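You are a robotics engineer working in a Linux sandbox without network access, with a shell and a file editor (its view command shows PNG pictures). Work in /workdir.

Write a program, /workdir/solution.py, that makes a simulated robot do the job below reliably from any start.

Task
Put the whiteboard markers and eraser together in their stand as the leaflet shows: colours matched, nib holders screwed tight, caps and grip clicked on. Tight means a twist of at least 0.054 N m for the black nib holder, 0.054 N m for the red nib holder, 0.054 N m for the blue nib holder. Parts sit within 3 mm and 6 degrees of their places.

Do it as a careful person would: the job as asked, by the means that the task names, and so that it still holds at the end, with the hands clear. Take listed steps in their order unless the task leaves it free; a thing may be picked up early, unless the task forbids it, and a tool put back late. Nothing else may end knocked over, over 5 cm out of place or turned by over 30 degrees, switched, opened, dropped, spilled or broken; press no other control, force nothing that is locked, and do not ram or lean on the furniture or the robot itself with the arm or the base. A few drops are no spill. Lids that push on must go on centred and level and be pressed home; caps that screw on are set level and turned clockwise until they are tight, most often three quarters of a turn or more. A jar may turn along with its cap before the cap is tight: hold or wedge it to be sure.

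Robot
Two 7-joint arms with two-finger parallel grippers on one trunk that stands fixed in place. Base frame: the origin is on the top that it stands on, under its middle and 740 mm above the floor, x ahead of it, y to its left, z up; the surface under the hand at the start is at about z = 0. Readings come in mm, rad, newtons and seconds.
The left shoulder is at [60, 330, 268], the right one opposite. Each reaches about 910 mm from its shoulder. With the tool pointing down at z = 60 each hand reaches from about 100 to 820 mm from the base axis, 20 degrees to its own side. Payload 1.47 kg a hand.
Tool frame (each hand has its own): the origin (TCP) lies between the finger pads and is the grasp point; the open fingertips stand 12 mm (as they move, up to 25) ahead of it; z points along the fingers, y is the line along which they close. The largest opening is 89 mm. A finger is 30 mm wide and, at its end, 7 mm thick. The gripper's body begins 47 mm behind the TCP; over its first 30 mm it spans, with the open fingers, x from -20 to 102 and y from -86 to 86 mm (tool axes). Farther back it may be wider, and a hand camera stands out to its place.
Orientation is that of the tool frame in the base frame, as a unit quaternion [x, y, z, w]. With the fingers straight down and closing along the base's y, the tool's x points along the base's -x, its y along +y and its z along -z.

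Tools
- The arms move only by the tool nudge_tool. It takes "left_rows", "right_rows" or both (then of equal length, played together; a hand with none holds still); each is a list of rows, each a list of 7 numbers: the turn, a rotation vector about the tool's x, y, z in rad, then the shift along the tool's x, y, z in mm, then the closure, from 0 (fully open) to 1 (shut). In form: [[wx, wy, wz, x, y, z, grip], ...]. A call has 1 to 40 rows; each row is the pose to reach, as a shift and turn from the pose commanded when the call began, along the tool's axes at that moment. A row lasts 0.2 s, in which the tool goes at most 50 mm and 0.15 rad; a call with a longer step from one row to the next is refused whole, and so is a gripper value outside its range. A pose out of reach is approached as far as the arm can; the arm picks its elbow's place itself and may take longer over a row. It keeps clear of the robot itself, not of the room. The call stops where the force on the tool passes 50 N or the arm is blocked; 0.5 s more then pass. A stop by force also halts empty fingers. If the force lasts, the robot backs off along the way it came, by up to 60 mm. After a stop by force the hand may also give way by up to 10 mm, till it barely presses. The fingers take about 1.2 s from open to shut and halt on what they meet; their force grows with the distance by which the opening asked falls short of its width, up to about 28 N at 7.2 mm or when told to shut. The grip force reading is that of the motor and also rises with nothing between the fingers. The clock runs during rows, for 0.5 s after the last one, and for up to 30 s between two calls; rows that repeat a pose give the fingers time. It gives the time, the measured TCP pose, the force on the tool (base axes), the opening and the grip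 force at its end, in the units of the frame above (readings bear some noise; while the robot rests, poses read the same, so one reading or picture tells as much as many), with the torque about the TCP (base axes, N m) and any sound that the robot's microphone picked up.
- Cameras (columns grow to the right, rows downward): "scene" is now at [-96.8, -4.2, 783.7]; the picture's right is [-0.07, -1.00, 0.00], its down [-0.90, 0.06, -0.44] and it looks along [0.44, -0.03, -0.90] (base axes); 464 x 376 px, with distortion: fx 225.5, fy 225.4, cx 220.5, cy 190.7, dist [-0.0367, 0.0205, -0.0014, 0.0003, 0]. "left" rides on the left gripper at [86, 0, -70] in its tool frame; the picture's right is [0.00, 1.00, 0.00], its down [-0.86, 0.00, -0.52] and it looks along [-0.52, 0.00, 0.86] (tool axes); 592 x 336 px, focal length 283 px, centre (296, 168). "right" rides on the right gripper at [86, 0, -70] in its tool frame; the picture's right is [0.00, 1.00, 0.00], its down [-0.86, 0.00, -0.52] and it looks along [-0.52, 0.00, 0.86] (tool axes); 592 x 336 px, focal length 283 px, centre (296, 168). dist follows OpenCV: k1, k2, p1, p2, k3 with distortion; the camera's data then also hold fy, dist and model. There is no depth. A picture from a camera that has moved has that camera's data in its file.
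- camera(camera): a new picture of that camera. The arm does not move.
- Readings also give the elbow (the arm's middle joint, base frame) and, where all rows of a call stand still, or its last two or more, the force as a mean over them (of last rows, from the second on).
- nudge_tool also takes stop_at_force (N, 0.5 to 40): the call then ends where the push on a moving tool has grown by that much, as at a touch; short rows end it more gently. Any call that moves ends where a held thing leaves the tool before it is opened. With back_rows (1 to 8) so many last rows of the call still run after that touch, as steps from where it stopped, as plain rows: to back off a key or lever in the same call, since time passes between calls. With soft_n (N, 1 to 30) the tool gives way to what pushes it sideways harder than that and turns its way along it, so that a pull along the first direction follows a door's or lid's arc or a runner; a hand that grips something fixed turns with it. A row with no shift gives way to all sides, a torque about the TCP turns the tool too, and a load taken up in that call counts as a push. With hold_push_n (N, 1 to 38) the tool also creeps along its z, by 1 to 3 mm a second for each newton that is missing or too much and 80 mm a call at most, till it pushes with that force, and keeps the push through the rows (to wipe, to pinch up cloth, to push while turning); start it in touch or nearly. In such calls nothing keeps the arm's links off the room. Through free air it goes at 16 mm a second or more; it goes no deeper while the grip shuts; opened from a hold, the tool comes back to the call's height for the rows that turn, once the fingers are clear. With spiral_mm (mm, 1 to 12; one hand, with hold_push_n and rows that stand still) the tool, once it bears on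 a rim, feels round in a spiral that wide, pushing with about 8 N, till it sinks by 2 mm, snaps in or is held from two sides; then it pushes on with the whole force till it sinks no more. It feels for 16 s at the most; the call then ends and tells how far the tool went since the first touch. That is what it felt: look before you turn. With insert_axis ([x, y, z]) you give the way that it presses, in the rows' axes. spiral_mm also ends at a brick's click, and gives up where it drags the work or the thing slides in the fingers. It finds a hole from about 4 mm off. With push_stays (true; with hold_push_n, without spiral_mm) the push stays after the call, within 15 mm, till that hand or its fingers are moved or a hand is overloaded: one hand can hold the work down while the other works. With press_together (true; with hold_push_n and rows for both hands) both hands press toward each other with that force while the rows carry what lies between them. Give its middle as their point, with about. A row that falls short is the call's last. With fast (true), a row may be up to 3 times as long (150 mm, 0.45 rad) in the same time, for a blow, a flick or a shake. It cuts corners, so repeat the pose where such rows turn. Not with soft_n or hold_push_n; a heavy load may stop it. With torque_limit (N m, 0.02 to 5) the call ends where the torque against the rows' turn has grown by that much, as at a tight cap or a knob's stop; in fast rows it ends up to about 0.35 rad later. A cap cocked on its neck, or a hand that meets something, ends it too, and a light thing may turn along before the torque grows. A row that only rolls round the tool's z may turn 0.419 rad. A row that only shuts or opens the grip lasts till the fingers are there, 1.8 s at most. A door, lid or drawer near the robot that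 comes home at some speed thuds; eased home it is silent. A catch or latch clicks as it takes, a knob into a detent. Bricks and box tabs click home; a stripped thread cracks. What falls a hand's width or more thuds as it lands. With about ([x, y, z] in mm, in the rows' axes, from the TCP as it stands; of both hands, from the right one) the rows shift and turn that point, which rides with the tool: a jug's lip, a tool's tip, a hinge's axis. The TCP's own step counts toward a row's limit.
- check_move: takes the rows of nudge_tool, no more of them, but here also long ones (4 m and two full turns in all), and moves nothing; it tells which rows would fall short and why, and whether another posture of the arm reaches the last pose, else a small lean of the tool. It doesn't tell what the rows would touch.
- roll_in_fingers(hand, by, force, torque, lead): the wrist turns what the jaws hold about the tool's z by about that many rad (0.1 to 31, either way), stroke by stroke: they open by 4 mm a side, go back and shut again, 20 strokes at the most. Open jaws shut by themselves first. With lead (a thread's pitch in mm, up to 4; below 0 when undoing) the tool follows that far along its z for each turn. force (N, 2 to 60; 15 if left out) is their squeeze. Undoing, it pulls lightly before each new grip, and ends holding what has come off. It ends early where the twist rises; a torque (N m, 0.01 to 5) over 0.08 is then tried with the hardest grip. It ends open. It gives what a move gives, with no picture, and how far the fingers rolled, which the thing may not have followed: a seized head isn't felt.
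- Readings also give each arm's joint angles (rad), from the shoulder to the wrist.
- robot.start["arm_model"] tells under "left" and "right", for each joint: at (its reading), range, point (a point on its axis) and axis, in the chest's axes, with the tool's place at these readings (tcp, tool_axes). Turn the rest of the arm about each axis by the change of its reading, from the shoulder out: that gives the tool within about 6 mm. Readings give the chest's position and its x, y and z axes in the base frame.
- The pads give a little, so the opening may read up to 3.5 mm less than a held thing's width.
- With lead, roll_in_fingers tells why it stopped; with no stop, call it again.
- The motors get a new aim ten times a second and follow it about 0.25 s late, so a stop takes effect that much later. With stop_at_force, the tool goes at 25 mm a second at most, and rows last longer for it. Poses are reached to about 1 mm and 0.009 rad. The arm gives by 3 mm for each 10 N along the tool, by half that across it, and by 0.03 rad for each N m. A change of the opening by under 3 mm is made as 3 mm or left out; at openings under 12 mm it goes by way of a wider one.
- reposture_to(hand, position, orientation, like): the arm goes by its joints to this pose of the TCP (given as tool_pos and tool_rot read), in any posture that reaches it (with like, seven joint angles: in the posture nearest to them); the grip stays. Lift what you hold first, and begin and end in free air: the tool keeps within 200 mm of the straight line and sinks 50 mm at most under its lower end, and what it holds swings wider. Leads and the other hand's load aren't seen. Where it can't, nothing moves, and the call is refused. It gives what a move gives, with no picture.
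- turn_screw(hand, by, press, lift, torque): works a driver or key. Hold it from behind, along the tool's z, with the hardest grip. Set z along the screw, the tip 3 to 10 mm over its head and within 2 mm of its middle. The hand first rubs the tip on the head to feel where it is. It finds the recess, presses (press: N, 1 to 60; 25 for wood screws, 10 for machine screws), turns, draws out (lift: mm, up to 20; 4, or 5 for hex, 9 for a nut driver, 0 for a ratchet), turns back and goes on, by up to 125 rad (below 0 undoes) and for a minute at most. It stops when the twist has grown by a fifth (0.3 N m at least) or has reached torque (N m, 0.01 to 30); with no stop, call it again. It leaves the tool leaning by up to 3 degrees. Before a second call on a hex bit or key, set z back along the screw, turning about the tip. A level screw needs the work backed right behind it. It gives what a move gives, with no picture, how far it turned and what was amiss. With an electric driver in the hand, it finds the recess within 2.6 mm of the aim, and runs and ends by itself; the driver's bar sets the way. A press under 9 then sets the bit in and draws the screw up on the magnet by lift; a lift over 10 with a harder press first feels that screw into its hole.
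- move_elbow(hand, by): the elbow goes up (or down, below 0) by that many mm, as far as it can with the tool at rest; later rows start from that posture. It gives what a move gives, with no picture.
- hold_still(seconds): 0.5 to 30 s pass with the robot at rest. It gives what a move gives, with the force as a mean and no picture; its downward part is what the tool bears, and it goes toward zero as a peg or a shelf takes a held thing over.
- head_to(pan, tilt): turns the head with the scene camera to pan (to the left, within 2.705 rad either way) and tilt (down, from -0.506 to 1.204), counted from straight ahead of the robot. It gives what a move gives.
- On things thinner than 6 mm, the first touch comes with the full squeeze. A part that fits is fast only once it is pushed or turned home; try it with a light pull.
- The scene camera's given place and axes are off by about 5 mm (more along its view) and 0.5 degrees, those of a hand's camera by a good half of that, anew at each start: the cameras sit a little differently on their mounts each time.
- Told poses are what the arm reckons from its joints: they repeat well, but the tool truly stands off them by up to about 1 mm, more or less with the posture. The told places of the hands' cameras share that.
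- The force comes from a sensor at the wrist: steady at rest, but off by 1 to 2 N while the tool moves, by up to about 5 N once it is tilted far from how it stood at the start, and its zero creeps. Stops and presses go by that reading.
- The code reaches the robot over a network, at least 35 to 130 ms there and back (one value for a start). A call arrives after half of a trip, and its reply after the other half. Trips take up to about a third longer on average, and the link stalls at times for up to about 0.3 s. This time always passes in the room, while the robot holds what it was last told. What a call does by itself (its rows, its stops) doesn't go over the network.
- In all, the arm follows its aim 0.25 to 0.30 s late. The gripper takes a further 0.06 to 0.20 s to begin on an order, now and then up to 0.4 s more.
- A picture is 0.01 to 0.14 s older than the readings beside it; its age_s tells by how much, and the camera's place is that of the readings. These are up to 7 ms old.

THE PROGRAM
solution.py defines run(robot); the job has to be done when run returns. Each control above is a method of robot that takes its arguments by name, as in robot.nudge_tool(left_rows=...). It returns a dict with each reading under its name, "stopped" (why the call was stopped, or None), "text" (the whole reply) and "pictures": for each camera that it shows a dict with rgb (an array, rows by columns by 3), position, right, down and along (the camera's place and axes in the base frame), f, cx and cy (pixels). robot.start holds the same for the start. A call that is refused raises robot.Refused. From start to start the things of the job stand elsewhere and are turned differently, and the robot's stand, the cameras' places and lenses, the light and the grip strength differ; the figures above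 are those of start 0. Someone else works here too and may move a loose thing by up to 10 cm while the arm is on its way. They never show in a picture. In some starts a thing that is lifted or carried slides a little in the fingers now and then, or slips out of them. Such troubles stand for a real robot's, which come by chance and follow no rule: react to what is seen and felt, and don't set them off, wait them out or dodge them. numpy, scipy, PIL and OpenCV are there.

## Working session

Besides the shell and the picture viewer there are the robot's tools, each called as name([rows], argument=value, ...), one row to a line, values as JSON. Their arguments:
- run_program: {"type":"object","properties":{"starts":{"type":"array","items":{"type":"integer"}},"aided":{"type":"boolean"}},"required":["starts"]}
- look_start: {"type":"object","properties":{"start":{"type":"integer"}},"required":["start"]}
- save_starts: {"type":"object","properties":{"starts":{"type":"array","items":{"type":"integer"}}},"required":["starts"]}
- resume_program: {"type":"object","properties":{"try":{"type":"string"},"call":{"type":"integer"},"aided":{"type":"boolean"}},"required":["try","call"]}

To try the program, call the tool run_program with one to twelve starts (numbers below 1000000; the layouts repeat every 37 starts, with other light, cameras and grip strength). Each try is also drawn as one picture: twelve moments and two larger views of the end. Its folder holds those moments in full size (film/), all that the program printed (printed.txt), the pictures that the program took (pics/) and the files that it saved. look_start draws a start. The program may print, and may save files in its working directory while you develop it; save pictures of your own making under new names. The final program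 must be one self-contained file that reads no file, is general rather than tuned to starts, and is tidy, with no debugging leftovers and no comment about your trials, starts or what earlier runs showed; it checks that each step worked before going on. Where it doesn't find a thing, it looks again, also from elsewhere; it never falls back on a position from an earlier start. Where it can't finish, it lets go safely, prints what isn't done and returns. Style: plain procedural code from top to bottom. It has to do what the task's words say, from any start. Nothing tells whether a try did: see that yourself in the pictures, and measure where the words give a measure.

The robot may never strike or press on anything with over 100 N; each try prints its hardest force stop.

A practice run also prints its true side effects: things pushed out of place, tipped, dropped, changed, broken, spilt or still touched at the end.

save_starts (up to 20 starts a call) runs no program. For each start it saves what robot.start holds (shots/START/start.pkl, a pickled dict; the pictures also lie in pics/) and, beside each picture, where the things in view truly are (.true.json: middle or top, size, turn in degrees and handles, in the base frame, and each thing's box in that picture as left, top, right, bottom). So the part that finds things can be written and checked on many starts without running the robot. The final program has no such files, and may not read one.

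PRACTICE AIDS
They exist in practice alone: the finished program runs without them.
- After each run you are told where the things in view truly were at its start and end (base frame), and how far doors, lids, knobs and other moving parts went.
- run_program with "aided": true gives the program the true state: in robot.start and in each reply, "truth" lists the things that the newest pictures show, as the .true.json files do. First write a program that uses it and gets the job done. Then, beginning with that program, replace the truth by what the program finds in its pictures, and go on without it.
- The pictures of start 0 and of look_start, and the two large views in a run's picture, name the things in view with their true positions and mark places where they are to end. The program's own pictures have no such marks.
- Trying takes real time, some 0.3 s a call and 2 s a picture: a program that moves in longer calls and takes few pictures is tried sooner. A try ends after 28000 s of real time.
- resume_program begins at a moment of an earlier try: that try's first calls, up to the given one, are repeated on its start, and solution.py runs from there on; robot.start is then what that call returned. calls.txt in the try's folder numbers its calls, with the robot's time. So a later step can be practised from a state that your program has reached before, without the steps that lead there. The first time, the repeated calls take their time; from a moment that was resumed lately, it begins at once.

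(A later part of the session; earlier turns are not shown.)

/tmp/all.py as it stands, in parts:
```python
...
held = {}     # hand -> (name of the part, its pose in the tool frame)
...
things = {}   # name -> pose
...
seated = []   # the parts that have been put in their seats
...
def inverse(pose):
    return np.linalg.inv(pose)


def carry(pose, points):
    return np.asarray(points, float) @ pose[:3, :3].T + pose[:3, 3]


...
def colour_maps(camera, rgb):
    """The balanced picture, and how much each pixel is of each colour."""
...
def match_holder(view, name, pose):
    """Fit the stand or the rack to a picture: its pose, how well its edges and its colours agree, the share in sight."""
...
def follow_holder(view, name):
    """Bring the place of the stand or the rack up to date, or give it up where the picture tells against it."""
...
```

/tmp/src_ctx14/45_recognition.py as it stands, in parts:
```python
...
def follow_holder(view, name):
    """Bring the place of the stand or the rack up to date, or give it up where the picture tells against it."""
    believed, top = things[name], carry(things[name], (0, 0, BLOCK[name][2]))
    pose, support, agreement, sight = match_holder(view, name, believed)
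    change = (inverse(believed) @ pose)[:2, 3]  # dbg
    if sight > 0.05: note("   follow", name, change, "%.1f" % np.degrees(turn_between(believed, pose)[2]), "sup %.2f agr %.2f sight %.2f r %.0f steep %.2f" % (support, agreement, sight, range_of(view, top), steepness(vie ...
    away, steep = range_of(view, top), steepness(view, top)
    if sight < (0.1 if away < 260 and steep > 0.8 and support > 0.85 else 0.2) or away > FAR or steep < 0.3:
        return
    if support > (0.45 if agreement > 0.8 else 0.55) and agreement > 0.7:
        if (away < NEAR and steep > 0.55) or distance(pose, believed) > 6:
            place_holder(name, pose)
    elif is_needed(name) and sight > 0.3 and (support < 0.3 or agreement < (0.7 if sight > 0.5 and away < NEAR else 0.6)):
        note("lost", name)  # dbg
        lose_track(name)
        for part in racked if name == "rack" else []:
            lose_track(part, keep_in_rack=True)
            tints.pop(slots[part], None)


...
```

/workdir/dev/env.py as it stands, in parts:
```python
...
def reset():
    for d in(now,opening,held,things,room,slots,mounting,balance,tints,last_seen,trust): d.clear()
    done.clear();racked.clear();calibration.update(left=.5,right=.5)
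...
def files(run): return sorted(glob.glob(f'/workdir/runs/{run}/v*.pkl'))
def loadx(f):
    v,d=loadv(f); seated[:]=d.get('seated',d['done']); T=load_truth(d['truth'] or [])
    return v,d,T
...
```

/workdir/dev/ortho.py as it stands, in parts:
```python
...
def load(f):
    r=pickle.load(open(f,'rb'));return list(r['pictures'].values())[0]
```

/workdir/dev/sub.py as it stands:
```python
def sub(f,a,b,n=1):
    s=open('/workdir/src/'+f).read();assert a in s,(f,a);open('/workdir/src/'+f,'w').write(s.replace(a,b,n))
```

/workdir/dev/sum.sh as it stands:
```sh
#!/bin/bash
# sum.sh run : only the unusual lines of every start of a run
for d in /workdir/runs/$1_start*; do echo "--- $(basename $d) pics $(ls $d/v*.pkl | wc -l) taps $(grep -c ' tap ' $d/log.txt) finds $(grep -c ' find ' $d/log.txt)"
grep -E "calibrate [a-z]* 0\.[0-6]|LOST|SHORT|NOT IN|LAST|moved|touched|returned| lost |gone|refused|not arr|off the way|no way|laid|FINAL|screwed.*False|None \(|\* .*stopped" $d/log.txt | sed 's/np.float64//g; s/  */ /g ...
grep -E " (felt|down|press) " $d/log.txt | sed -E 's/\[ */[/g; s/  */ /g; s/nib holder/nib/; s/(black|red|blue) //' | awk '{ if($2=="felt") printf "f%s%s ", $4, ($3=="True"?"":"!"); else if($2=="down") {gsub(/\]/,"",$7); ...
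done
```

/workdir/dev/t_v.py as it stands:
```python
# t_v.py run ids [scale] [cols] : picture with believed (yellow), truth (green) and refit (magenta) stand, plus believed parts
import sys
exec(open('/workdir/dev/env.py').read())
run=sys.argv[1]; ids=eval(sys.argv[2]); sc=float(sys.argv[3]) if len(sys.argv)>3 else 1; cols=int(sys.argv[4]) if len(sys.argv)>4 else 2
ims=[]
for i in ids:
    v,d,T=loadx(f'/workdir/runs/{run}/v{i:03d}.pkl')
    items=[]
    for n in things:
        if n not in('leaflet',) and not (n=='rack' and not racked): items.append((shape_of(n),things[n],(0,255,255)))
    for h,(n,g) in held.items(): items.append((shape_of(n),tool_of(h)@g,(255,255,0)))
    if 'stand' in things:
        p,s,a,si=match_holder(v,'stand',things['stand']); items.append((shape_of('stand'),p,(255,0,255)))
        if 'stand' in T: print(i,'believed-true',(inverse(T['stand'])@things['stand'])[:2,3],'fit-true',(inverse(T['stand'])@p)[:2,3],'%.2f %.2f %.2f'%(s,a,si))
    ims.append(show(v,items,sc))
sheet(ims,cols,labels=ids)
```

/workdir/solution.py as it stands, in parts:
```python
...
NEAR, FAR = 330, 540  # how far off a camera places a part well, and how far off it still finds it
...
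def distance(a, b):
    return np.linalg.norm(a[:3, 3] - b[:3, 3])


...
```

```bash
cd /workdir; cat src/05_debug.py | cut -c1-260; N=9 W=110 dev/sum.sh 059 | grep -v "it sank and" | head -110
```

```text
import pickle, time, sys  # dbg
import numpy as np  # dbg
np.set_printoptions(precision=2, suppress=True, linewidth=200)  # dbg
LOG = open("log.txt", "w")  # dbg
def note(*words): print("%6.1f" % now.get("time", 0), *words, file=LOG, flush=True)  # dbg
SHOTS = [0]  # dbg
def keep_picture(camera, picture): SHOTS[0] += 1; note("picture", SHOTS[0], camera); pickle.dump(dict(now={k: v for k, v in now.items() if k not in ("text", "arm_model")}, camera=camera, picture=dict(picture, rgb=cv2.imencode(".png", picture["rgb"])[1]), thing
TRUTH = [None]  # dbg
CHOICE = [None]  # dbg
ROBOT = [None]  # dbg
def TWIST(name): return [(t["name"][-6:], t["yaw"], t["foot_top_z"], t["tilt"]) for t in TRUTH[0] or [] if t["name"] in (name, colour_of(name) + " marker barrel")]  # dbg
def HOLD(hand):  # dbg
    name, grasp = held[hand]; mine = tool_of(hand) @ grasp  # dbg
    for t in [t for t in TRUTH[0] or [] if truth_name(t["name"]) == name]:  # dbg
        off = tool_of(hand)[:3, :3].T @ (np.array(t["centre"]) - middle_of(name, mine)); tilt = t["tilt"] - np.degrees(np.arccos(np.clip(mine[2, 2], -1, 1)))  # dbg
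        if np.linalg.norm(off) > 3 or abs(tilt) > 3.5: return "%s %.0f w %.1f" % (off, tilt, width_of(hand))  # dbg
SCORES, SHADE, ON_END = [None], [None], [None]  # dbg
def OFF(name): return [str((middle_of(name) - t["centre"]).round(1)) for t in TRUTH[0] or [] if truth_name(t["name"]) == name] or "?"  # dbg
def FINAL():  # dbg
    T = load_truth(TRUTH[0] or []); things.update({k: T[k] for k in T if k == "stand"})  # dbg
    return " ".join("%s %.1f/%.1f" % (n, np.linalg.norm((T[n] - seat_of(n))[:2, 3]), (T[n] - seat_of(n))[2, 3]) for n in T if n in PARTS and distance(T[n], seat_of(n)) > 2.2), len(T)  # dbg
--- 059_start821 pics 68 taps 51 finds 6
 0.0 calibrate left 0.68 [ 1.43 -1.92 -0.73]
 442.2 plan red nib holder None (0.0, (0.73), (0.69))
 470.2 laid red nib holder [434.13 70.42 14.79]
 940.9 laid red cap [249.65 -24.73 10.5 ]
1190.9 FINAL ('', 11)
bar1 bar0 bar24 bar0 car0 car-0 car0 f2.3 nib0 f-1.5 nib1 f-0.5 nib2 cap-0 P1 cap-4 cap12 cap-5 cap-5 cap-3 P1 cap-2 P1 f-0.2 pad0 f4.2 gri2 gri-0 P1 
--- 059_start824 pics 65 taps 92 finds 6
1100.5 FINAL ('', 10)
bar26 bar-1 bar27 bar-0 bar0 car-0 car-0 car69 car-1 f2.6 nib-0 f1.5 nib0 f2.0 nib0 cap1 P1 cap1 P1 cap1 P1 f2.6 pad5 pad-0 f4.5 gri2 f4.2 gri2 f4.2 gri2 gri-0 P1 
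--- 059_start830 pics 58 taps 21 finds 7
1084.0 FINAL ('', 12)
bar-0 bar25 bar1 bar13 car0 car-1 car1 f0.3 nib0 f-1.0 nib0 f3.1 nib-0 cap-1 P1 cap0 P1 cap-1 P1 f0.2 pad5 pad-0 f-0.4 gri-0 P1 
--- 059_start831 pics 76 taps 47 finds 22
 533.9 plan red nib holder None (0.8, (1.12), (0.19))
 562.4 laid red nib holder [ 362.06 -141.39 14.79]
 743.8 plan blue nib holder None (0.0, (0.41), (0.72))
 776.8 laid blue nib holder [ 382.06 -151.15 14.79]
 933.4 * reposture_to stopped (right hand): the held thing left the tool []
 933.4 LOST black cap [ 344.1 -251. 164.2]
bar27 bar-0 bar24 bar0 bar28 bar1 car66 car0 car0 car0 f3.6 nib-1 f1.4 nib9 nib3 nib1 f1.9 nib0 cap2 P1 cap1 P1 cap-2 P1 f-0.3 pad1 f-0.1 gri1 P1 
--- 059_start832 pics 62 taps 41 finds 9
 273.7 refused reposture_to it found no way there; nothing moved
 273.7 off the way right None [ 0.33 0.2 1.04 2.33 -1.25 1.13 1.05] [-0.18 0.28 1.57 2.4 -0.58 1.21 -0.28]
1080.5 FINAL ('', 12)
bar23 bar-1 bar24 bar-0 bar27 bar0 car1 car-0 car-1 f2.7 nib1 f2.5 nib0 f3.2 nib1 cap3 P1 cap2 P1 cap2 P1 f0.2 pad4 pad0 f0.0 gri3 gri-0 P1 
--- 059_start834 pics 68 taps 19 finds 7
 65.0 lost rack
 112.7 laid black barrel [ 140. -130. 0.]
 115.7 moved black barrel [ 140. -130. 0.] [ 138.14 -129. -0. ]
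 803.2 plan red cap None (0.0, (0.33), (0.58))
 835.1 laid red cap [157.22 175.25 10.5 ]
1051.7 FINAL ('', 11)
bar0 bar28 bar1 bar0 car0 car-0 car-0 f-0.7 nib-0 f0.2 nib-0 f-0.7 nib-0 cap-2 P1 cap-2 P1 cap-0 P1 f0.0 pad-0 f-0.1 gri1 P1 
--- 059_start835 pics 59 taps 39 finds 5
 15.0 gone black nib holder [412.7 54.83 14.79]
 18.8 gone blue nib holder [ 466.43 -107.89 14.79]
 992.3 FINAL ('', 13)
bar28 bar0 bar27 bar0 bar-0 car-1 car0 car-1 f3.9 nib1 nib-0 f1.7 nib-0 f2.0 nib-0 cap1 P1 cap3 P1 cap1 P1 f-0.6 pad4 pad-0 f-0.3 gri-0 P1 
--- 059_start838 pics 65 taps 28 finds 5
 751.0 plan red cap None (1.0, (0.56), (0.86))
 777.3 laid red cap [332.58 -57.13 10.5 ]
 957.0 laid pad [320. -70. -0.]
1037.1 refused reposture_to it found no way there; nothing moved
1037.1 off the way right None [-0.35 -0.22 0.46 2.09 -1.96 -0.47 -0.93] [-0.55 -0.06 0.33 1.99 -1. 0.34 -0.63]
1037.1 refused reposture_to it found no way there; nothing moved
1037.1 off the way right None [-0.52 -0.13 0.51 2. -1.64 -0.21 -0.83] [-0.55 -0.06 0.33 1.99 -1. 0.34 -0.63]
1109.7 FINAL ('', 11)
bar-0 bar0 bar28 bar0 car70 car0 car-0 car-0 f-1.5 nib0 f1.0 nib-0 f1.5 nib1 nib-0 cap0 P1 cap16 cap-1 P1 cap-1 P1 f-0.2 pad4 pad-0 f0.1 gri1 P1 
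--- 059_start844 pics 63 taps 22 finds 7
 19.1 no way left [-2.01 0.1 -0.09 1.55 0.01 1.36 2.63] [ 0. -0.25 0. 1.55 0. 1.7 2.63]
 19.1 no way left [-2.01 0.1 -0.09 1.55 0.01 1.36 2.63] [ 0.4 -0.25 0. 1.55 0. 1.7 2.63]
 19.1 no way left [-2.01 0.1 -0.09 1.55 0.01 1.36 2.63] [-0.4 -0.7 0. 1.7 0. 2. 2.63]
 151.5 no way left [-0.39 -0.25 -0.01 1.55 0. 1.71 1.9 ] [-1.6 0.1 0. 1.55 0. 1.35 1.9 ]
 151.5 no way left [-0.39 -0.25 -0.01 1.55 0. 1.71 1.9 ] [-1.6 -0.25 0. 1.55 0. 1.7 1.9 ]
 151.5 no way left [-0.39 -0.25 -0.01 1.55 0. 1.71 1.9 ] [-2.1 0.1 0. 1.55 0. 1.35 1.9 ]
 194.8 no way left [-1.53 0.1 -0.07 1.55 0.01 1.35 1.9 ] [0.4 0.1 0. 1.55 0. 1.35 1.9 ]
bar28 bar1 bar28 bar1 bar-0 car-0 car1 car-0 f1.3 nib1 nib-0 f1.7 nib0 f2.3 nib0 cap1 P1 cap-0 P1 cap-1 P1 f0.4 pad-0 f0.2 gri0 P1 
--- 059_start846 pics 57 taps 25 finds 4
1014.7 FINAL ('', 11)
bar23 bar-1 bar27 bar-0 bar26 bar-1 car-0 car70 car-0 car0 f1.6 nib-0 f-0.5 nib0 f1.1 nib-0 cap-0 P1 cap-0 P1 cap-3 P1 f0.6 pad0 f0.5 gri-0 P1 
--- 059_start847 pics 67 taps 44 finds 10
 20.5 gone red nib holder [ 336.91 -143.91 14.79]
 296.1 moved black nib holder [ 318.88 -404.68 14.79] [ 299.08 -416.28 14.79]
1060.5 laid grip [320. -10. 0.]
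1096.1 refused reposture_to it found no way there; nothing moved
1096.1 off the way right None [-0.05 0.35 1.7 1.84 -0.35 1.36 -1.43] [ 0.09 -0.14 1.17 2.05 0. 1.4 -0.66]
1146.9 FINAL ('', 11)
bar28 bar-0 bar28 bar0 bar11 car-0 car-1 car70 car-1 f3.3 nib-0 f2.8 nib8 nib2 nib0 f3.1 nib1 nib-0 cap2 P1 cap2 P1 cap-1 P1 f0.1 pad-0 f0.7 gri2 gri-1 P1 
--- 059_start848 pics 70 taps 36 finds 7
 70.8 refused reposture_to it found no way there; nothing moved
 70.8 off the way right None [ 0.98 -0.31 -0.24 2.49 1.79 -0.35 -0.01] [ 0.79 -0.05 0.29 2.28 0.85 0.28 0.2 ]
 70.8 refused reposture_to it found no way there; nothing moved
 70.8 off the way right None [ 0.87 -0.22 -0.01 2.42 1.48 -0.14 0.05] [ 0.79 -0.05 0.29 2.28 0.85 0.28 0.2 ]
 330.1 off the way left None [-1.36 0.01 0.51 1.52 -0.08 1.46 0.98] [-0.64 0.01 -0.2 1.52 -0.07 1.46 0.97]
 658.3 plan blue nib holder None (0.0, (0.93), (0.82))
 704.7 laid blue nib holder [299.4 44.8 14.79]
bar28 bar0 bar-0 bar27 bar-0 car0 car0 car0 f-0.5 nib1 nib-0 f-3.4 nib-0 f2.7 nib-0 cap3 P1 cap0 P1 cap13 cap-5 P1 f-0.3 pad5 pad-0 f-0.5 gri2 gri0 P1 
```

```bash
cd /workdir; for d in runs/059_start*; do echo "-- $d"; grep -B2 " screwed " $d/log.txt | grep -E "hard|screwed" | sed -E 's/\[ */[/g; s/  */ /g' | awk '{ if($2=="hard") {printf "%s(%s) tw%s | ", $11,$12,$13} else print $3,$6,$7 }'; done 2>&1 | head -60
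```

```text
-- runs/059_start821
black True [('barrel',
red True [('barrel',
blue True [('barrel',
-- runs/059_start824
black True [('barrel',
red True [('barrel',
blue True [('barrel',
-- runs/059_start830
black True [('barrel',
red True [('barrel',
blue True [('barrel',
-- runs/059_start831
black True [('barrel',
red True [('barrel',
blue True [('barrel',
-- runs/059_start832
black True [('barrel',
red True [('barrel',
blue True [('barrel',
-- runs/059_start834
black True [('barrel',
red True [('barrel',
blue True [('barrel',
-- runs/059_start835
black True [('barrel',
red True [('barrel',
blue True [('barrel',
-- runs/059_start838
black True [('barrel',
red True [('barrel',
blue True [('barrel',
-- runs/059_start844
black True [('barrel',
red True [('barrel',
blue True [('barrel',
-- runs/059_start846
black True [('barrel',
red True [('barrel',
blue True [('barrel',
-- runs/059_start847
black True [('barrel',
red True [('barrel',
blue True [('barrel',
-- runs/059_start848
black True [('barrel',
red True [('barrel',
blue True [('barrel',
```

```bash
cd /workdir; sed -n '/===== pad/,$p' runs/059_start824/log.txt | grep -v "bear" | sed -E 's/\[ */[/g; s/  */ /g' | cut -c1-120 | awk '$2!="tap" || NR%6==0' | head -90; grep -B12 " screwed " runs/059_start824/log.txt | grep -E "hard|screwed" | sed -E 's/\[ */[/g; s/  */ /g' | cut -c1-220
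```

```text
 835.7 ===== pad
 835.7 plan pad left (0.0, np.float64(0.29), np.float64(0.46))
 849.9 picture 46 left
 849.9 follow stand [2.32 -0.02] 0.0 sup 0.85 agr 1.00 sight 0.21 r 283 steep 0.46
 849.9 follow rack [0.64 1.12] 0.1 sup 1.00 agr 1.00 sight 0.31 r 239 steep 0.57
 849.9 hollow pad -0.70 -0.87
 849.9 noted pad ['[1.2 -0.9 -2. ]'] r 183 oriented [0. 0. 1.]
 858.1 gripped pad left 43.9 [0.41 -0.16 0.03] [0.2 0.4 0.3]
 859.9 picture 47 left
 859.9 follow stand [2.16 0.21] 0.0 sup 0.88 agr 0.99 sight 0.16 r 281 steep 0.47
 859.9 follow rack [0.07 0.24] 0.1 sup 1.00 agr 1.00 sight 0.29 r 240 steep 0.57
 869.2 picture 48 left
 869.2 follow stand [1.8 -2.14] 0.4 sup 0.91 agr 1.00 sight 0.32 r 210 steep 0.55
 873.3 felt True 2.6 [0.1 0.3 0.6]
 877.9 down pad True [-0.39 0.6 4.8 ] [-0.6 0.2 1.2] 43.9
 882.0 tap -2.8 [260.7 -104.7] [-1.5 -0.9 0.6]
 884.7 down pad True [-0.99 -1.4 -0.5 ] [-0.4 0.2 1.3] 43.9
 887.9 picture 49 left
 887.9 follow stand [2.49 -2.07] 0.2 sup 0.99 agr 0.97 sight 0.82 r 233 steep 0.65
 887.9 shown pad 0.32
 887.9 ===== grip
 887.9 plan grip right (0.0, np.float64(0.47), np.float64(0.79))
 902.2 picture 50 right
 902.2 hollow grip -0.33 -0.88
 902.2 noted grip ['[1.6 -0.2 0. ]'] r 178 oriented [0. -0. 1.]
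 908.7 gripped grip right 43.9 [0.49 -0.15 0.53] [-0.9 0.1 0.7]
 910.5 picture 51 right
 914.0 hold grip [-1.6 -0.21 4.43] -0 w 43.9 reposture_to
 916.0 hold grip [-2.07 -0.18 3.94] -0 w 43.9 nudge_tool
 916.0 picture 52 right
 916.0 follow stand [-8.07 2.19] -0.3 sup 0.80 agr 0.74 sight 0.25 r 217 steep 0.59
 917.1 hold grip [-1.67 -0.22 4.43] -0 w 43.9 nudge_tool
 917.1 picture 53 right
 917.1 follow stand [2.92 -0.61] 0.1 sup 0.87 agr 0.64 sight 0.22 r 215 steep 0.59
 918.1 hold grip [-1.66 -0.23 4.12] 1 w 43.9 nudge_tool
 920.3 hold grip [-1.63 0.06 4.52] 1 w 43.9 nudge_tool
 920.3 felt True 4.5 [-1.1 0.1 0.6]
 921.1 hold grip [-1.9 -0.17 4.53] -0 w 43.9 nudge_tool
 921.8 hold grip [-1.6 -0.53 4.53] -0 w 43.9 nudge_tool
 924.0 hold grip [-1.05 -0.1 4.03] -0 w 43.9 nudge_tool
 924.0 down grip True [0.63 0.84 2. ] [-0.5 -0.2 1.1] 43.9
 925.0 hold grip [-0.95 -0.08 3.73] -0 w 43.9 nudge_tool
 926.6 hold grip [-1.73 0.07 4.62] 1 w 43.9 nudge_tool
 928.1 hold grip [-1.66 0.16 3.92] -0 w 43.9 nudge_tool
 929.7 hold grip [-1.37 0.37 3.83] -0 w 43.9 nudge_tool
 931.3 hold grip [-1.01 0.6 4.73] 1 w 43.9 nudge_tool
 932.9 hold grip [-1.57 0.42 3.94] -0 w 43.9 nudge_tool
 934.5 hold grip [-1.61 0.25 4.62] 1 w 43.9 nudge_tool
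 936.1 hold grip [-0.95 0.15 4.62] 1 w 43.9 nudge_tool
 937.7 hold grip [-1.1 -0.26 4.03] -0 w 43.9 nudge_tool
 939.3 hold grip [-1.05 0.2 4.53] 1 w 43.9 nudge_tool
 940.9 hold grip [-1.83 -0.26 4.04] -0 w 43.9 nudge_tool
 942.4 hold grip [-1.31 -0.04 4.03] -0 w 43.9 nudge_tool
 944.0 hold grip [-1.37 0.03 4.53] 1 w 43.9 nudge_tool
 945.6 hold grip [-1.15 0.25 4.04] -0 w 43.9 nudge_tool
 947.2 hold grip [-1.67 0.66 4.42] 1 w 43.9 nudge_tool
 948.8 hold grip [-1.26 -0.25 3.73] 1 w 43.9 nudge_tool
 950.4 hold grip [-1.7 -0.2 4.04] -0 w 43.9 nudge_tool
 952.0 hold grip [-1.76 0.24 4.04] -0 w 43.9 nudge_tool
 953.5 hold grip [-1.87 0.12 4.14] -0 w 43.9 nudge_tool
 955.1 hold grip [-1.43 0.44 4.73] 1 w 43.9 nudge_tool
 956.7 hold grip [-1.25 -0.11 3.63] 1 w 43.9 nudge_tool
 958.3 hold grip [-1.54 0.39 4.04] -0 w 43.9 nudge_tool
 959.9 hold grip [-1.04 -0.34 3.73] -0 w 43.9 nudge_tool
 961.5 hold grip [-1.19 -0.08 3.94] -0 w 43.9 nudge_tool
 963.1 hold grip [-1.63 0.45 3.82] 1 w 43.9 nudge_tool
 963.8 hold grip [-1.79 0.58 4.73] -0 w 43.9 nudge_tool
 964.6 hold grip [-1.93 0.19 4.33] -0 w 43.9 nudge_tool
 964.6 picture 54 right
 964.6 follow stand [2.36 0.01] -0.0 sup 0.81 agr 0.67 sight 0.23 r 216 steep 0.59
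 965.8 hold grip [-1.25 0.27 3.73] -0 w 43.9 nudge_tool
 967.9 hold grip [-1.98 0.61 4.23] -0 w 43.9 nudge_tool
 967.9 felt True 4.2 [-1. 0.2 1.6]
 968.7 hold grip [-1.76 -0.29 3.82] 1 w 43.9 nudge_tool
 969.5 hold grip [-1.71 0.38 3.93] -0 w 43.9 nudge_tool
 971.7 hold grip [-1.9 -0.23 3.83] -0 w 43.9 nudge_tool
 971.7 down grip True [-0.04 0.57 2.1 ] [-0.7 -0.1 0.9] 43.9
 972.7 hold grip [-1.72 0.15 3.63] 1 w 43.9 nudge_tool
 974.3 hold grip [-1.08 0.51 4.62] 1 w 43.9 nudge_tool
 975.9 hold grip [-1.27 0.37 3.83] 1 w 43.9 nudge_tool
 977.4 hold grip [-1.33 0.68 3.73] 1 w 43.9 nudge_tool
 979.0 hold grip [-1.67 0.07 4.72] 1 w 43.9 nudge_tool
 980.6 hold grip [-1.78 -0.31 4.04] -0 w 43.9 nudge_tool
 982.2 hold grip [-1.56 -0.24 4.42] 1 w 43.9 nudge_tool
 983.8 hold grip [-1.57 -0.34 4.32] 1 w 43.9 nudge_tool
 985.4 hold grip [-1.97 -0.29 4.04] -0 w 43.9 nudge_tool
 987.0 hold grip [-1.42 0.55 4.63] 1 w 43.9 nudge_tool
 988.5 hold grip [-1.7 0.12 4.04] -1 w 43.9 nudge_tool
 990.1 hold grip [-1.62 -0.12 3.74] 1 w 43.9 nudge_tool
 991.7 hold grip [-1.65 0.27 4.22] 1 w 43.9 nudge_tool
 384.7 hard [-1.54 -5.29 -3.37] [-0.4 5.2 33.1] [0.46, -0.01, 0.11] 0.0 [('barrel', 131.0, [7.0, 94.0], 3), ('holder', -126.0, [87.0, 132.0], 3)]
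 386.2 hard [-1.44 -5.99 -3.47] [0.2 6.4 30.8] [0.46, -0.03, 0.13] 0.0 [('barrel', 113.0, [7.0, 95.0], 3), ('holder', -144.0, [87.0, 133.0], 3)]
 394.6 screwed black nib holder True [('barrel', 112.0, [8.0, 94.0], 0), ('holder', -144.0, [88.0, 132.0], 0)]
 522.8 hard [-2.07 -5.62 -3.68] [-0.2 7.7 30.2] [0.53, 0.0, 0.13] 0.0 [('barrel', 106.0, [7.0, 95.0], 4), ('holder', 143.0, [87.0, 133.0], 4)]
 523.6 hard [-2.87 -6.12 -3.78] [-0.4 9.1 29.3] [0.54, 0.05, 0.15] 0.0 [('barrel', 88.0, [7.0, 95.0], 4), ('holder', 125.0, [87.0, 133.0], 4)]
 532.2 screwed red nib holder True [('barrel', 87.0, [8.0, 94.0], 0), ('holder', 125.0, [88.0, 132.0], 0)]
 654.7 hard [-0.75 -5.04 -3.28] [0.2 5.5 29.7] [0.46, -0.05, 0.07] -0.01 [('barrel', 150.0, [7.0, 94.0], 3), ('holder', 166.0, [87.0, 132.0], 2)]
 663.1 screwed blue nib holder True [('barrel', 149.0, [8.0, 94.0], 0), ('holder', 166.0, [88.0, 132.0], 0)]
```

```bash
cd /workdir; python dev/t_v.py 059_start824 "[48,49,52,53]" 1.3 2 2>&1 | tail -4
```

```text
48 believed-true [-1.2   1.53] fit-true [ 0.6  -0.61] 0.91 1.00 0.32
49 believed-true [-1.2   1.53] fit-true [ 1.29 -0.53] 0.99 0.97 0.82
52 believed-true [ 1.29 -0.53] fit-true [-6.79  1.62] 0.80 0.74 0.25
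53 believed-true [-6.79  1.62] fit-true [-3.86  1.01] 0.87 0.64 0.22
```

View /workdir/view/a.png

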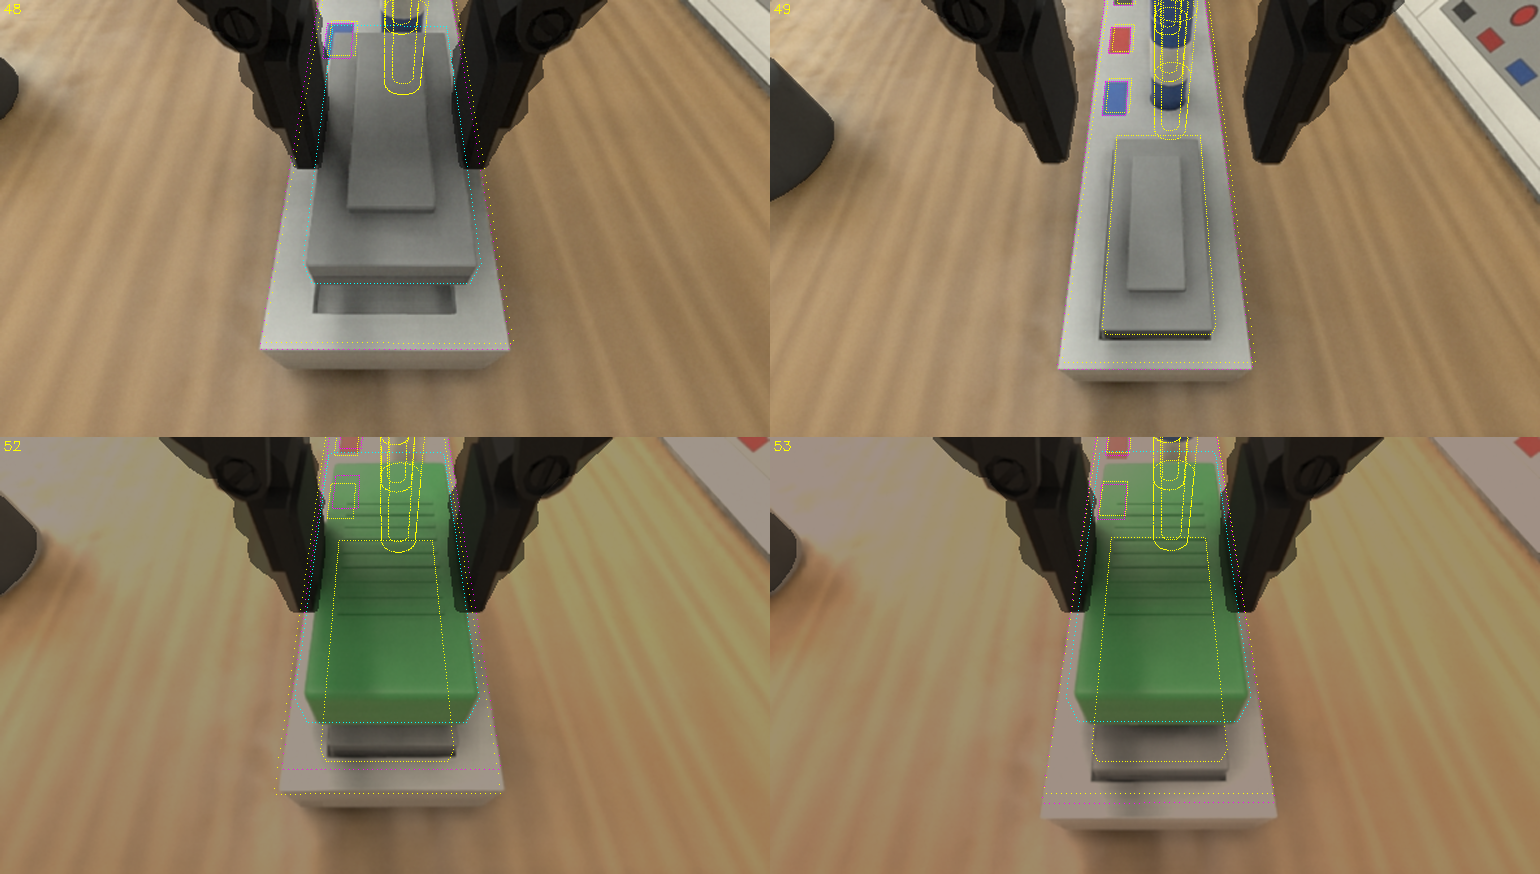

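```bash
cd /workdir; cat > dev/t_follow.py <<'E'
# accepted stand fits against truth; only pictures with clipping unless 'all'
exec(open('/workdir/dev/env.py').read())
import io,contextlib,os
out=[]
for run in sorted(sum((glob.glob('/workdir/runs/%s_start*'%r) for r in sys.argv[1].split(',')),[])):
    run=os.path.basename(run); reset(); seated.clear()
    for f in files(run):
        d=pickle.load(open(f,'rb'))
        if d['camera']=='scene': continue
        rgb=cv2.imdecode(d['picture']['rgb'],1); clip=(rgb.max(2)>250).mean()
        if clip<float(sys.argv[2]):
            if d['camera'] not in balance or rgb.size%7==0 and np.random.rand()<0: colour_maps(d['camera'],rgb)
            continue
        v,d,T=loadx(f)
        if 'stand' not in T or 'stand' not in things: continue
        b=things['stand']; top=carry(b,(0,0,36)); p,s,a,si=match_holder(v,'stand',b)
        with contextlib.redirect_stdout(io.StringIO()):
            globals()['note']=lambda *a:0
            follow_holder(v,'stand')
        acc='stand' in things and things['stand'] is not b
        e=(inverse(T['stand'])@p)[:2,3]
        if acc or 'stand' not in things: out.append((run,f[-7:-4],clip,e,s,a,si,'stand' in things,[h[0] for h in held.values()]))
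E=np.array([np.linalg.norm(o[3]) for o in out])
print(len(out),'accepted; err mean %.2f p90 %.2f'%(E.mean(),np.percentile(E,90)))
for o,e in zip(out,E):
    if e>3.3 or not o[7]: print(o[0],o[1],'clip %.2f'%o[2],o[3].round(1),'%.2f %.2f %.2f'%o[4:7],o[7],o[8])
E
(python dev/t_follow.py 057,058 0.0 > /tmp/f1.txt 2>&1 &); timeout 570 python dev/t_follow.py 059,056 0.0 > /tmp/f2.txt 2>&1; sleep 5; cat /tmp/f1.txt /tmp/f2.txt | cut -c1-150 | head -90
```

```text
773 accepted; err mean 1.46 p90 2.73
056_start482 036 clip 0.00 [-1.3  3.6] 0.99 0.99 0.63 True []
056_start482 085 clip 0.00 [-0.1  3.9] 0.99 0.99 0.69 True []
056_start482 089 clip 0.00 [-1.2  3.2] 1.00 1.00 0.70 True []
056_start519 004 clip 0.00 [3.4 3.3] 0.99 1.00 0.79 True []
056_start519 048 clip 0.00 [-0.3  3.7] 0.98 1.00 0.49 True ['black cap']
056_start519 075 clip 0.00 [1.3 3.2] 0.99 1.00 0.63 True []
056_start519 076 clip 0.00 [1.4 3. ] 1.00 0.99 0.69 True []
056_start701 063 clip 0.00 [-2.2 -2.8] 0.99 1.00 0.32 True ['blue cap']
056_start710 021 clip 0.00 [-3.3 -0.3] 0.99 0.99 0.90 True []
056_start710 047 clip 0.00 [-2.4 -3.7] 0.91 0.94 0.58 True []
056_start713 004 clip 0.00 [ 4.5 -2.3] 1.00 1.00 0.60 True []
056_start713 008 clip 0.00 [ 4.7 -0.9] 0.97 0.98 0.43 True []
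056_start713 026 clip 0.00 [-3.7 -0.7] 0.70 0.61 0.63 False []
056_start713 028 clip 0.00 [-1.4 -0.7] 0.69 0.58 0.66 False []
056_start713 031 clip 0.00 [-7.   1.2] 0.95 0.95 0.38 True ['black nib holder']
056_start713 032 clip 0.00 [-7.   1.1] 0.96 0.96 0.40 True ['black nib holder']
056_start724 048 clip 0.00 [-3.  -1.6] 0.95 0.96 0.37 True ['pad']
059_start821 034 clip 0.00 [4.2 1.2] 0.94 1.00 0.17 True ['blue nib holder']
059_start821 035 clip 0.00 [4.4 1.7] 0.97 1.00 0.19 True ['blue nib holder']
059_start824 052 clip 0.61 [-6.8  1.6] 0.80 0.74 0.25 True ['grip']
059_start835 056 clip 0.00 [3.  1.9] 1.00 1.00 0.76 True []
059_start846 050 clip 0.00 [-5.5  0.2] 0.94 0.89 0.40 True []
059_start848 009 clip 0.00 [ 2.1 -3.2] 0.95 0.95 0.54 True ['black barrel']
059_start848 010 clip 0.00 [ 2.  -3.4] 0.98 0.97 0.74 True []
059_start848 016 clip 0.00 [ 2.8 -1.9] 0.99 1.00 0.62 True []
059_start848 053 clip 0.00 [ 3.7 -0.5] 0.99 0.98 0.33 True ['blue cap']
```

```bash
cd /workdir; sleep 100; cat /tmp/f1.txt | cut -c1-150 | head -50; python dev/t_v.py 056_start713 "[26,28,31,32]" 1.3 2 2>&1 | tail -4
```

```text
835 accepted; err mean 1.50 p90 2.80
057_start744 064 clip 0.00 [-3.6  0.1] 0.95 0.96 0.40 True []
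057_start749 064 clip 0.00 [-6.1  0.2] 0.94 0.93 0.42 True []
057_start762 026 clip 0.00 [-4.1 -0.2] 0.95 0.96 0.39 True ['black nib holder']
057_start762 027 clip 0.00 [-5.1  0. ] 0.96 0.96 0.41 True ['black nib holder']
057_start762 044 clip 0.00 [-3.6  0.5] 0.99 1.00 0.34 True ['red cap']
057_start767 028 clip 0.00 [-3.9  1. ] 0.99 1.00 0.39 True ['black nib holder']
057_start767 040 clip 0.00 [-4.4  0.8] 0.98 1.00 0.22 True ['black cap']
057_start767 041 clip 0.00 [-4.4  0.9] 0.98 0.90 0.23 True ['black cap']
057_start771 008 clip 0.00 [-3.6 -1.7] 0.97 1.00 0.52 True []
057_start771 015 clip 0.00 [-0.2  3.9] 1.00 0.86 0.27 True []
057_start771 019 clip 0.00 [-1.4 -3. ] 1.00 1.00 0.93 True []
057_start771 020 clip 0.00 [-2. -3.] 1.00 1.00 0.63 True []
057_start771 027 clip 0.00 [-0.5 -3.7] 0.97 1.00 0.56 True []
057_start771 034 clip 0.00 [-1.4 -3. ] 0.99 1.00 0.57 True ['black cartridge']
057_start771 035 clip 0.00 [-1.3 -3.3] 0.99 1.00 0.61 True []
057_start771 072 clip 0.00 [-2.8 -2.1] 0.99 0.99 0.51 True []
057_start771 073 clip 0.00 [-3.1 -1.9] 1.00 0.97 0.56 True []
057_start771 074 clip 0.00 [-3.1 -1.8] 1.00 0.98 0.56 True []
057_start771 075 clip 0.00 [-3.  -1.8] 1.00 0.98 0.56 True []
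057_start771 077 clip 0.00 [-3.4 -1. ] 1.00 0.96 0.74 True []
058_start776 043 clip 0.00 [-0.1  4.2] 0.93 0.99 0.27 True ['black cap']
058_start780 032 clip 0.00 [-5.2  3. ] 0.85 0.97 0.36 True []
058_start785 065 clip 0.00 [ 3.2 -1.9] 0.93 0.92 0.56 True []
058_start785 066 clip 0.00 [ 3.1 -1.8] 0.96 0.93 0.56 True []
058_start788 063 clip 0.00 [1.2 4.1] 0.98 0.98 0.55 True []
058_start792 012 clip 0.00 [ 1.8 -3. ] 1.00 0.99 0.71 True []
058_start792 017 clip 0.00 [ 1.5 -3.3] 0.95 0.98 0.56 True ['black cartridge']
058_start792 032 clip 0.00 [ 4.8 -1. ] 0.91 0.99 0.21 True ['blue nib holder']
058_start792 055 clip 0.00 [-3.7 -1. ] 0.94 0.94 0.41 True []
058_start793 044 clip 0.00 [-3.  -1.5] 1.00 0.98 0.33 True ['blue cap']
058_start796 043 clip 0.00 [-3.6 -0.6] 0.91 0.94 0.46 True ['red cap']
058_start796 059 clip 0.00 [-4.7  0.4] 0.95 0.88 0.38 True []
26 believed-true [ 1.02 -2.51] fit-true [-3.66 -0.65] 0.70 0.61 0.63
28 believed-true [-2.33  0.74] fit-true [-1.44 -0.7 ] 0.69 0.58 0.66
31 believed-true [-2.15  0.41] fit-true [-7.04  1.18] 0.95 0.95 0.38
32 believed-true [-7.04  1.18] fit-true [-7.02  1.15] 0.96 0.96 0.40
```

View /workdir/view/a.png

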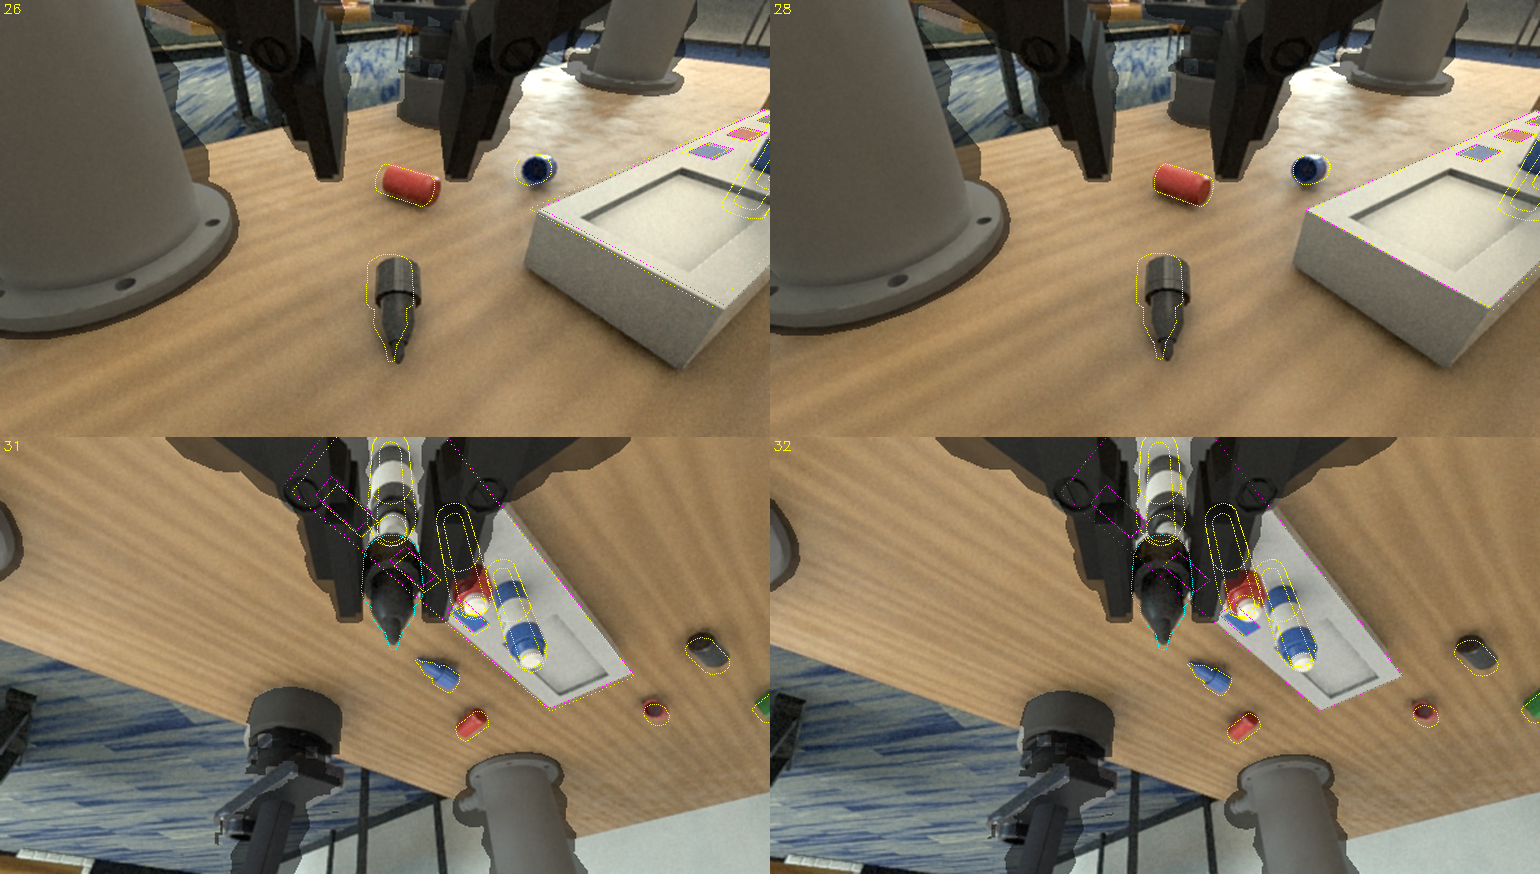

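```bash
cd /workdir; python - <<'E'
exec(open('/workdir/dev/sub.py').read())
sub('45_recognition.py','''    if support > (0.45 if agreement > 0.8 else 0.55) and agreement > 0.7:
        if (away < NEAR and steep > 0.55) or distance(pose, believed) > 6:
''','''    if support > (0.45 if agreement > 0.8 else 0.55) and agreement > (0.7 if sight > 0.3 else 0.8):
        if (away < NEAR and steep > 0.55) or distance(pose, believed) > 6:
''')
E
cat dev/build.sh; dev/build.sh final; cp solution.py /tmp/final.py; dev/build.sh; awk 'length>120' /tmp/final.py | wc -l;  awk 'length>130 {print NR": "length}' /tmp/final.py | wc -l; python - <<'E'
import ast,builtins,collections
src=open('/tmp/final.py').read(); t=ast.parse(src)
defs={}
for n in t.body:
    if isinstance(n,ast.FunctionDef): defs[n.name]=n
    elif isinstance(n,ast.Assign):
        for x in ast.walk(n.targets[0]):
            if isinstance(x,ast.Name): defs[x.id]=n
    elif isinstance(n,(ast.Import,ast.ImportFrom)):
        for a in n.names: defs[(a.asname or a.name)]=n
loads=collections.Counter(x.id for x in ast.walk(t) if isinstance(x,ast.Name) and isinstance(x.ctx,ast.Load))
print('unused globals',[k for k in defs if not loads[k]])
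for f in [n for n in t.body if isinstance(n,ast.FunctionDef)]:
    st={x.id for x in ast.walk(f) if isinstance(x,ast.Name) and isinstance(x.ctx,ast.Store)}|{a.arg for x in ast.walk(f) if isinstance(x,ast.arguments) for a in x.args+([x.kwarg] if x.kwarg else [])}|{x.name for x in ast.walk(f) if isinstance(x,ast.FunctionDef) and x is not f}|{x.name for x in ast.walk(f) if isinstance(x,ast.ExceptHandler) and x.name}
    ld={x.id for x in ast.walk(f) if isinstance(x,ast.Name) and isinstance(x.ctx,ast.Load)}
    un=[k for k in st-ld if k!='_']; ud=[k for k in ld-st if k not in defs and not hasattr(builtins,k)]; sh=[k for k in st if k in defs]
    if un or ud or sh: print(f.name,'unused',un,'undefined',ud,'shadows',sh)
E
```

```text
#!/bin/bash
# build.sh        -> solution.py with logging ;  build.sh final -> stripped
cd /workdir/src
if [ "$1" = final ]; then cat 10_* [2-9]*.py | grep -v '# dbg$' > ../solution.py
else cat 10_* 05_* [2-9]*.py ../dev/truthlib.py > ../solution.py; fi
cd ..; python3 -m py_compile solution.py && rm -rf __pycache__; wc -l solution.py
2267 solution.py
2354 solution.py
42
3
unused globals ['run']
obstacles unused [] undefined [] shadows ['row']
least_gap unused [] undefined [] shadows ['reach']
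ask unused ['why'] undefined [] shadows []
glide unused [] undefined [] shadows ['step']
find_way unused [] undefined [] shadows ['sample']
feet_pieces unused [] undefined [] shadows ['row']
fit unused [] undefined [] shadows ['step']
joint_marks unused [] undefined [] shadows ['reach']
search unused [] undefined [] shadows ['step']
sightings unused ['count'] undefined [] shadows ['row']
ways_out unused [] undefined [] shadows ['row']
table_cells unused [] undefined [] shadows ['step', 'row']
```

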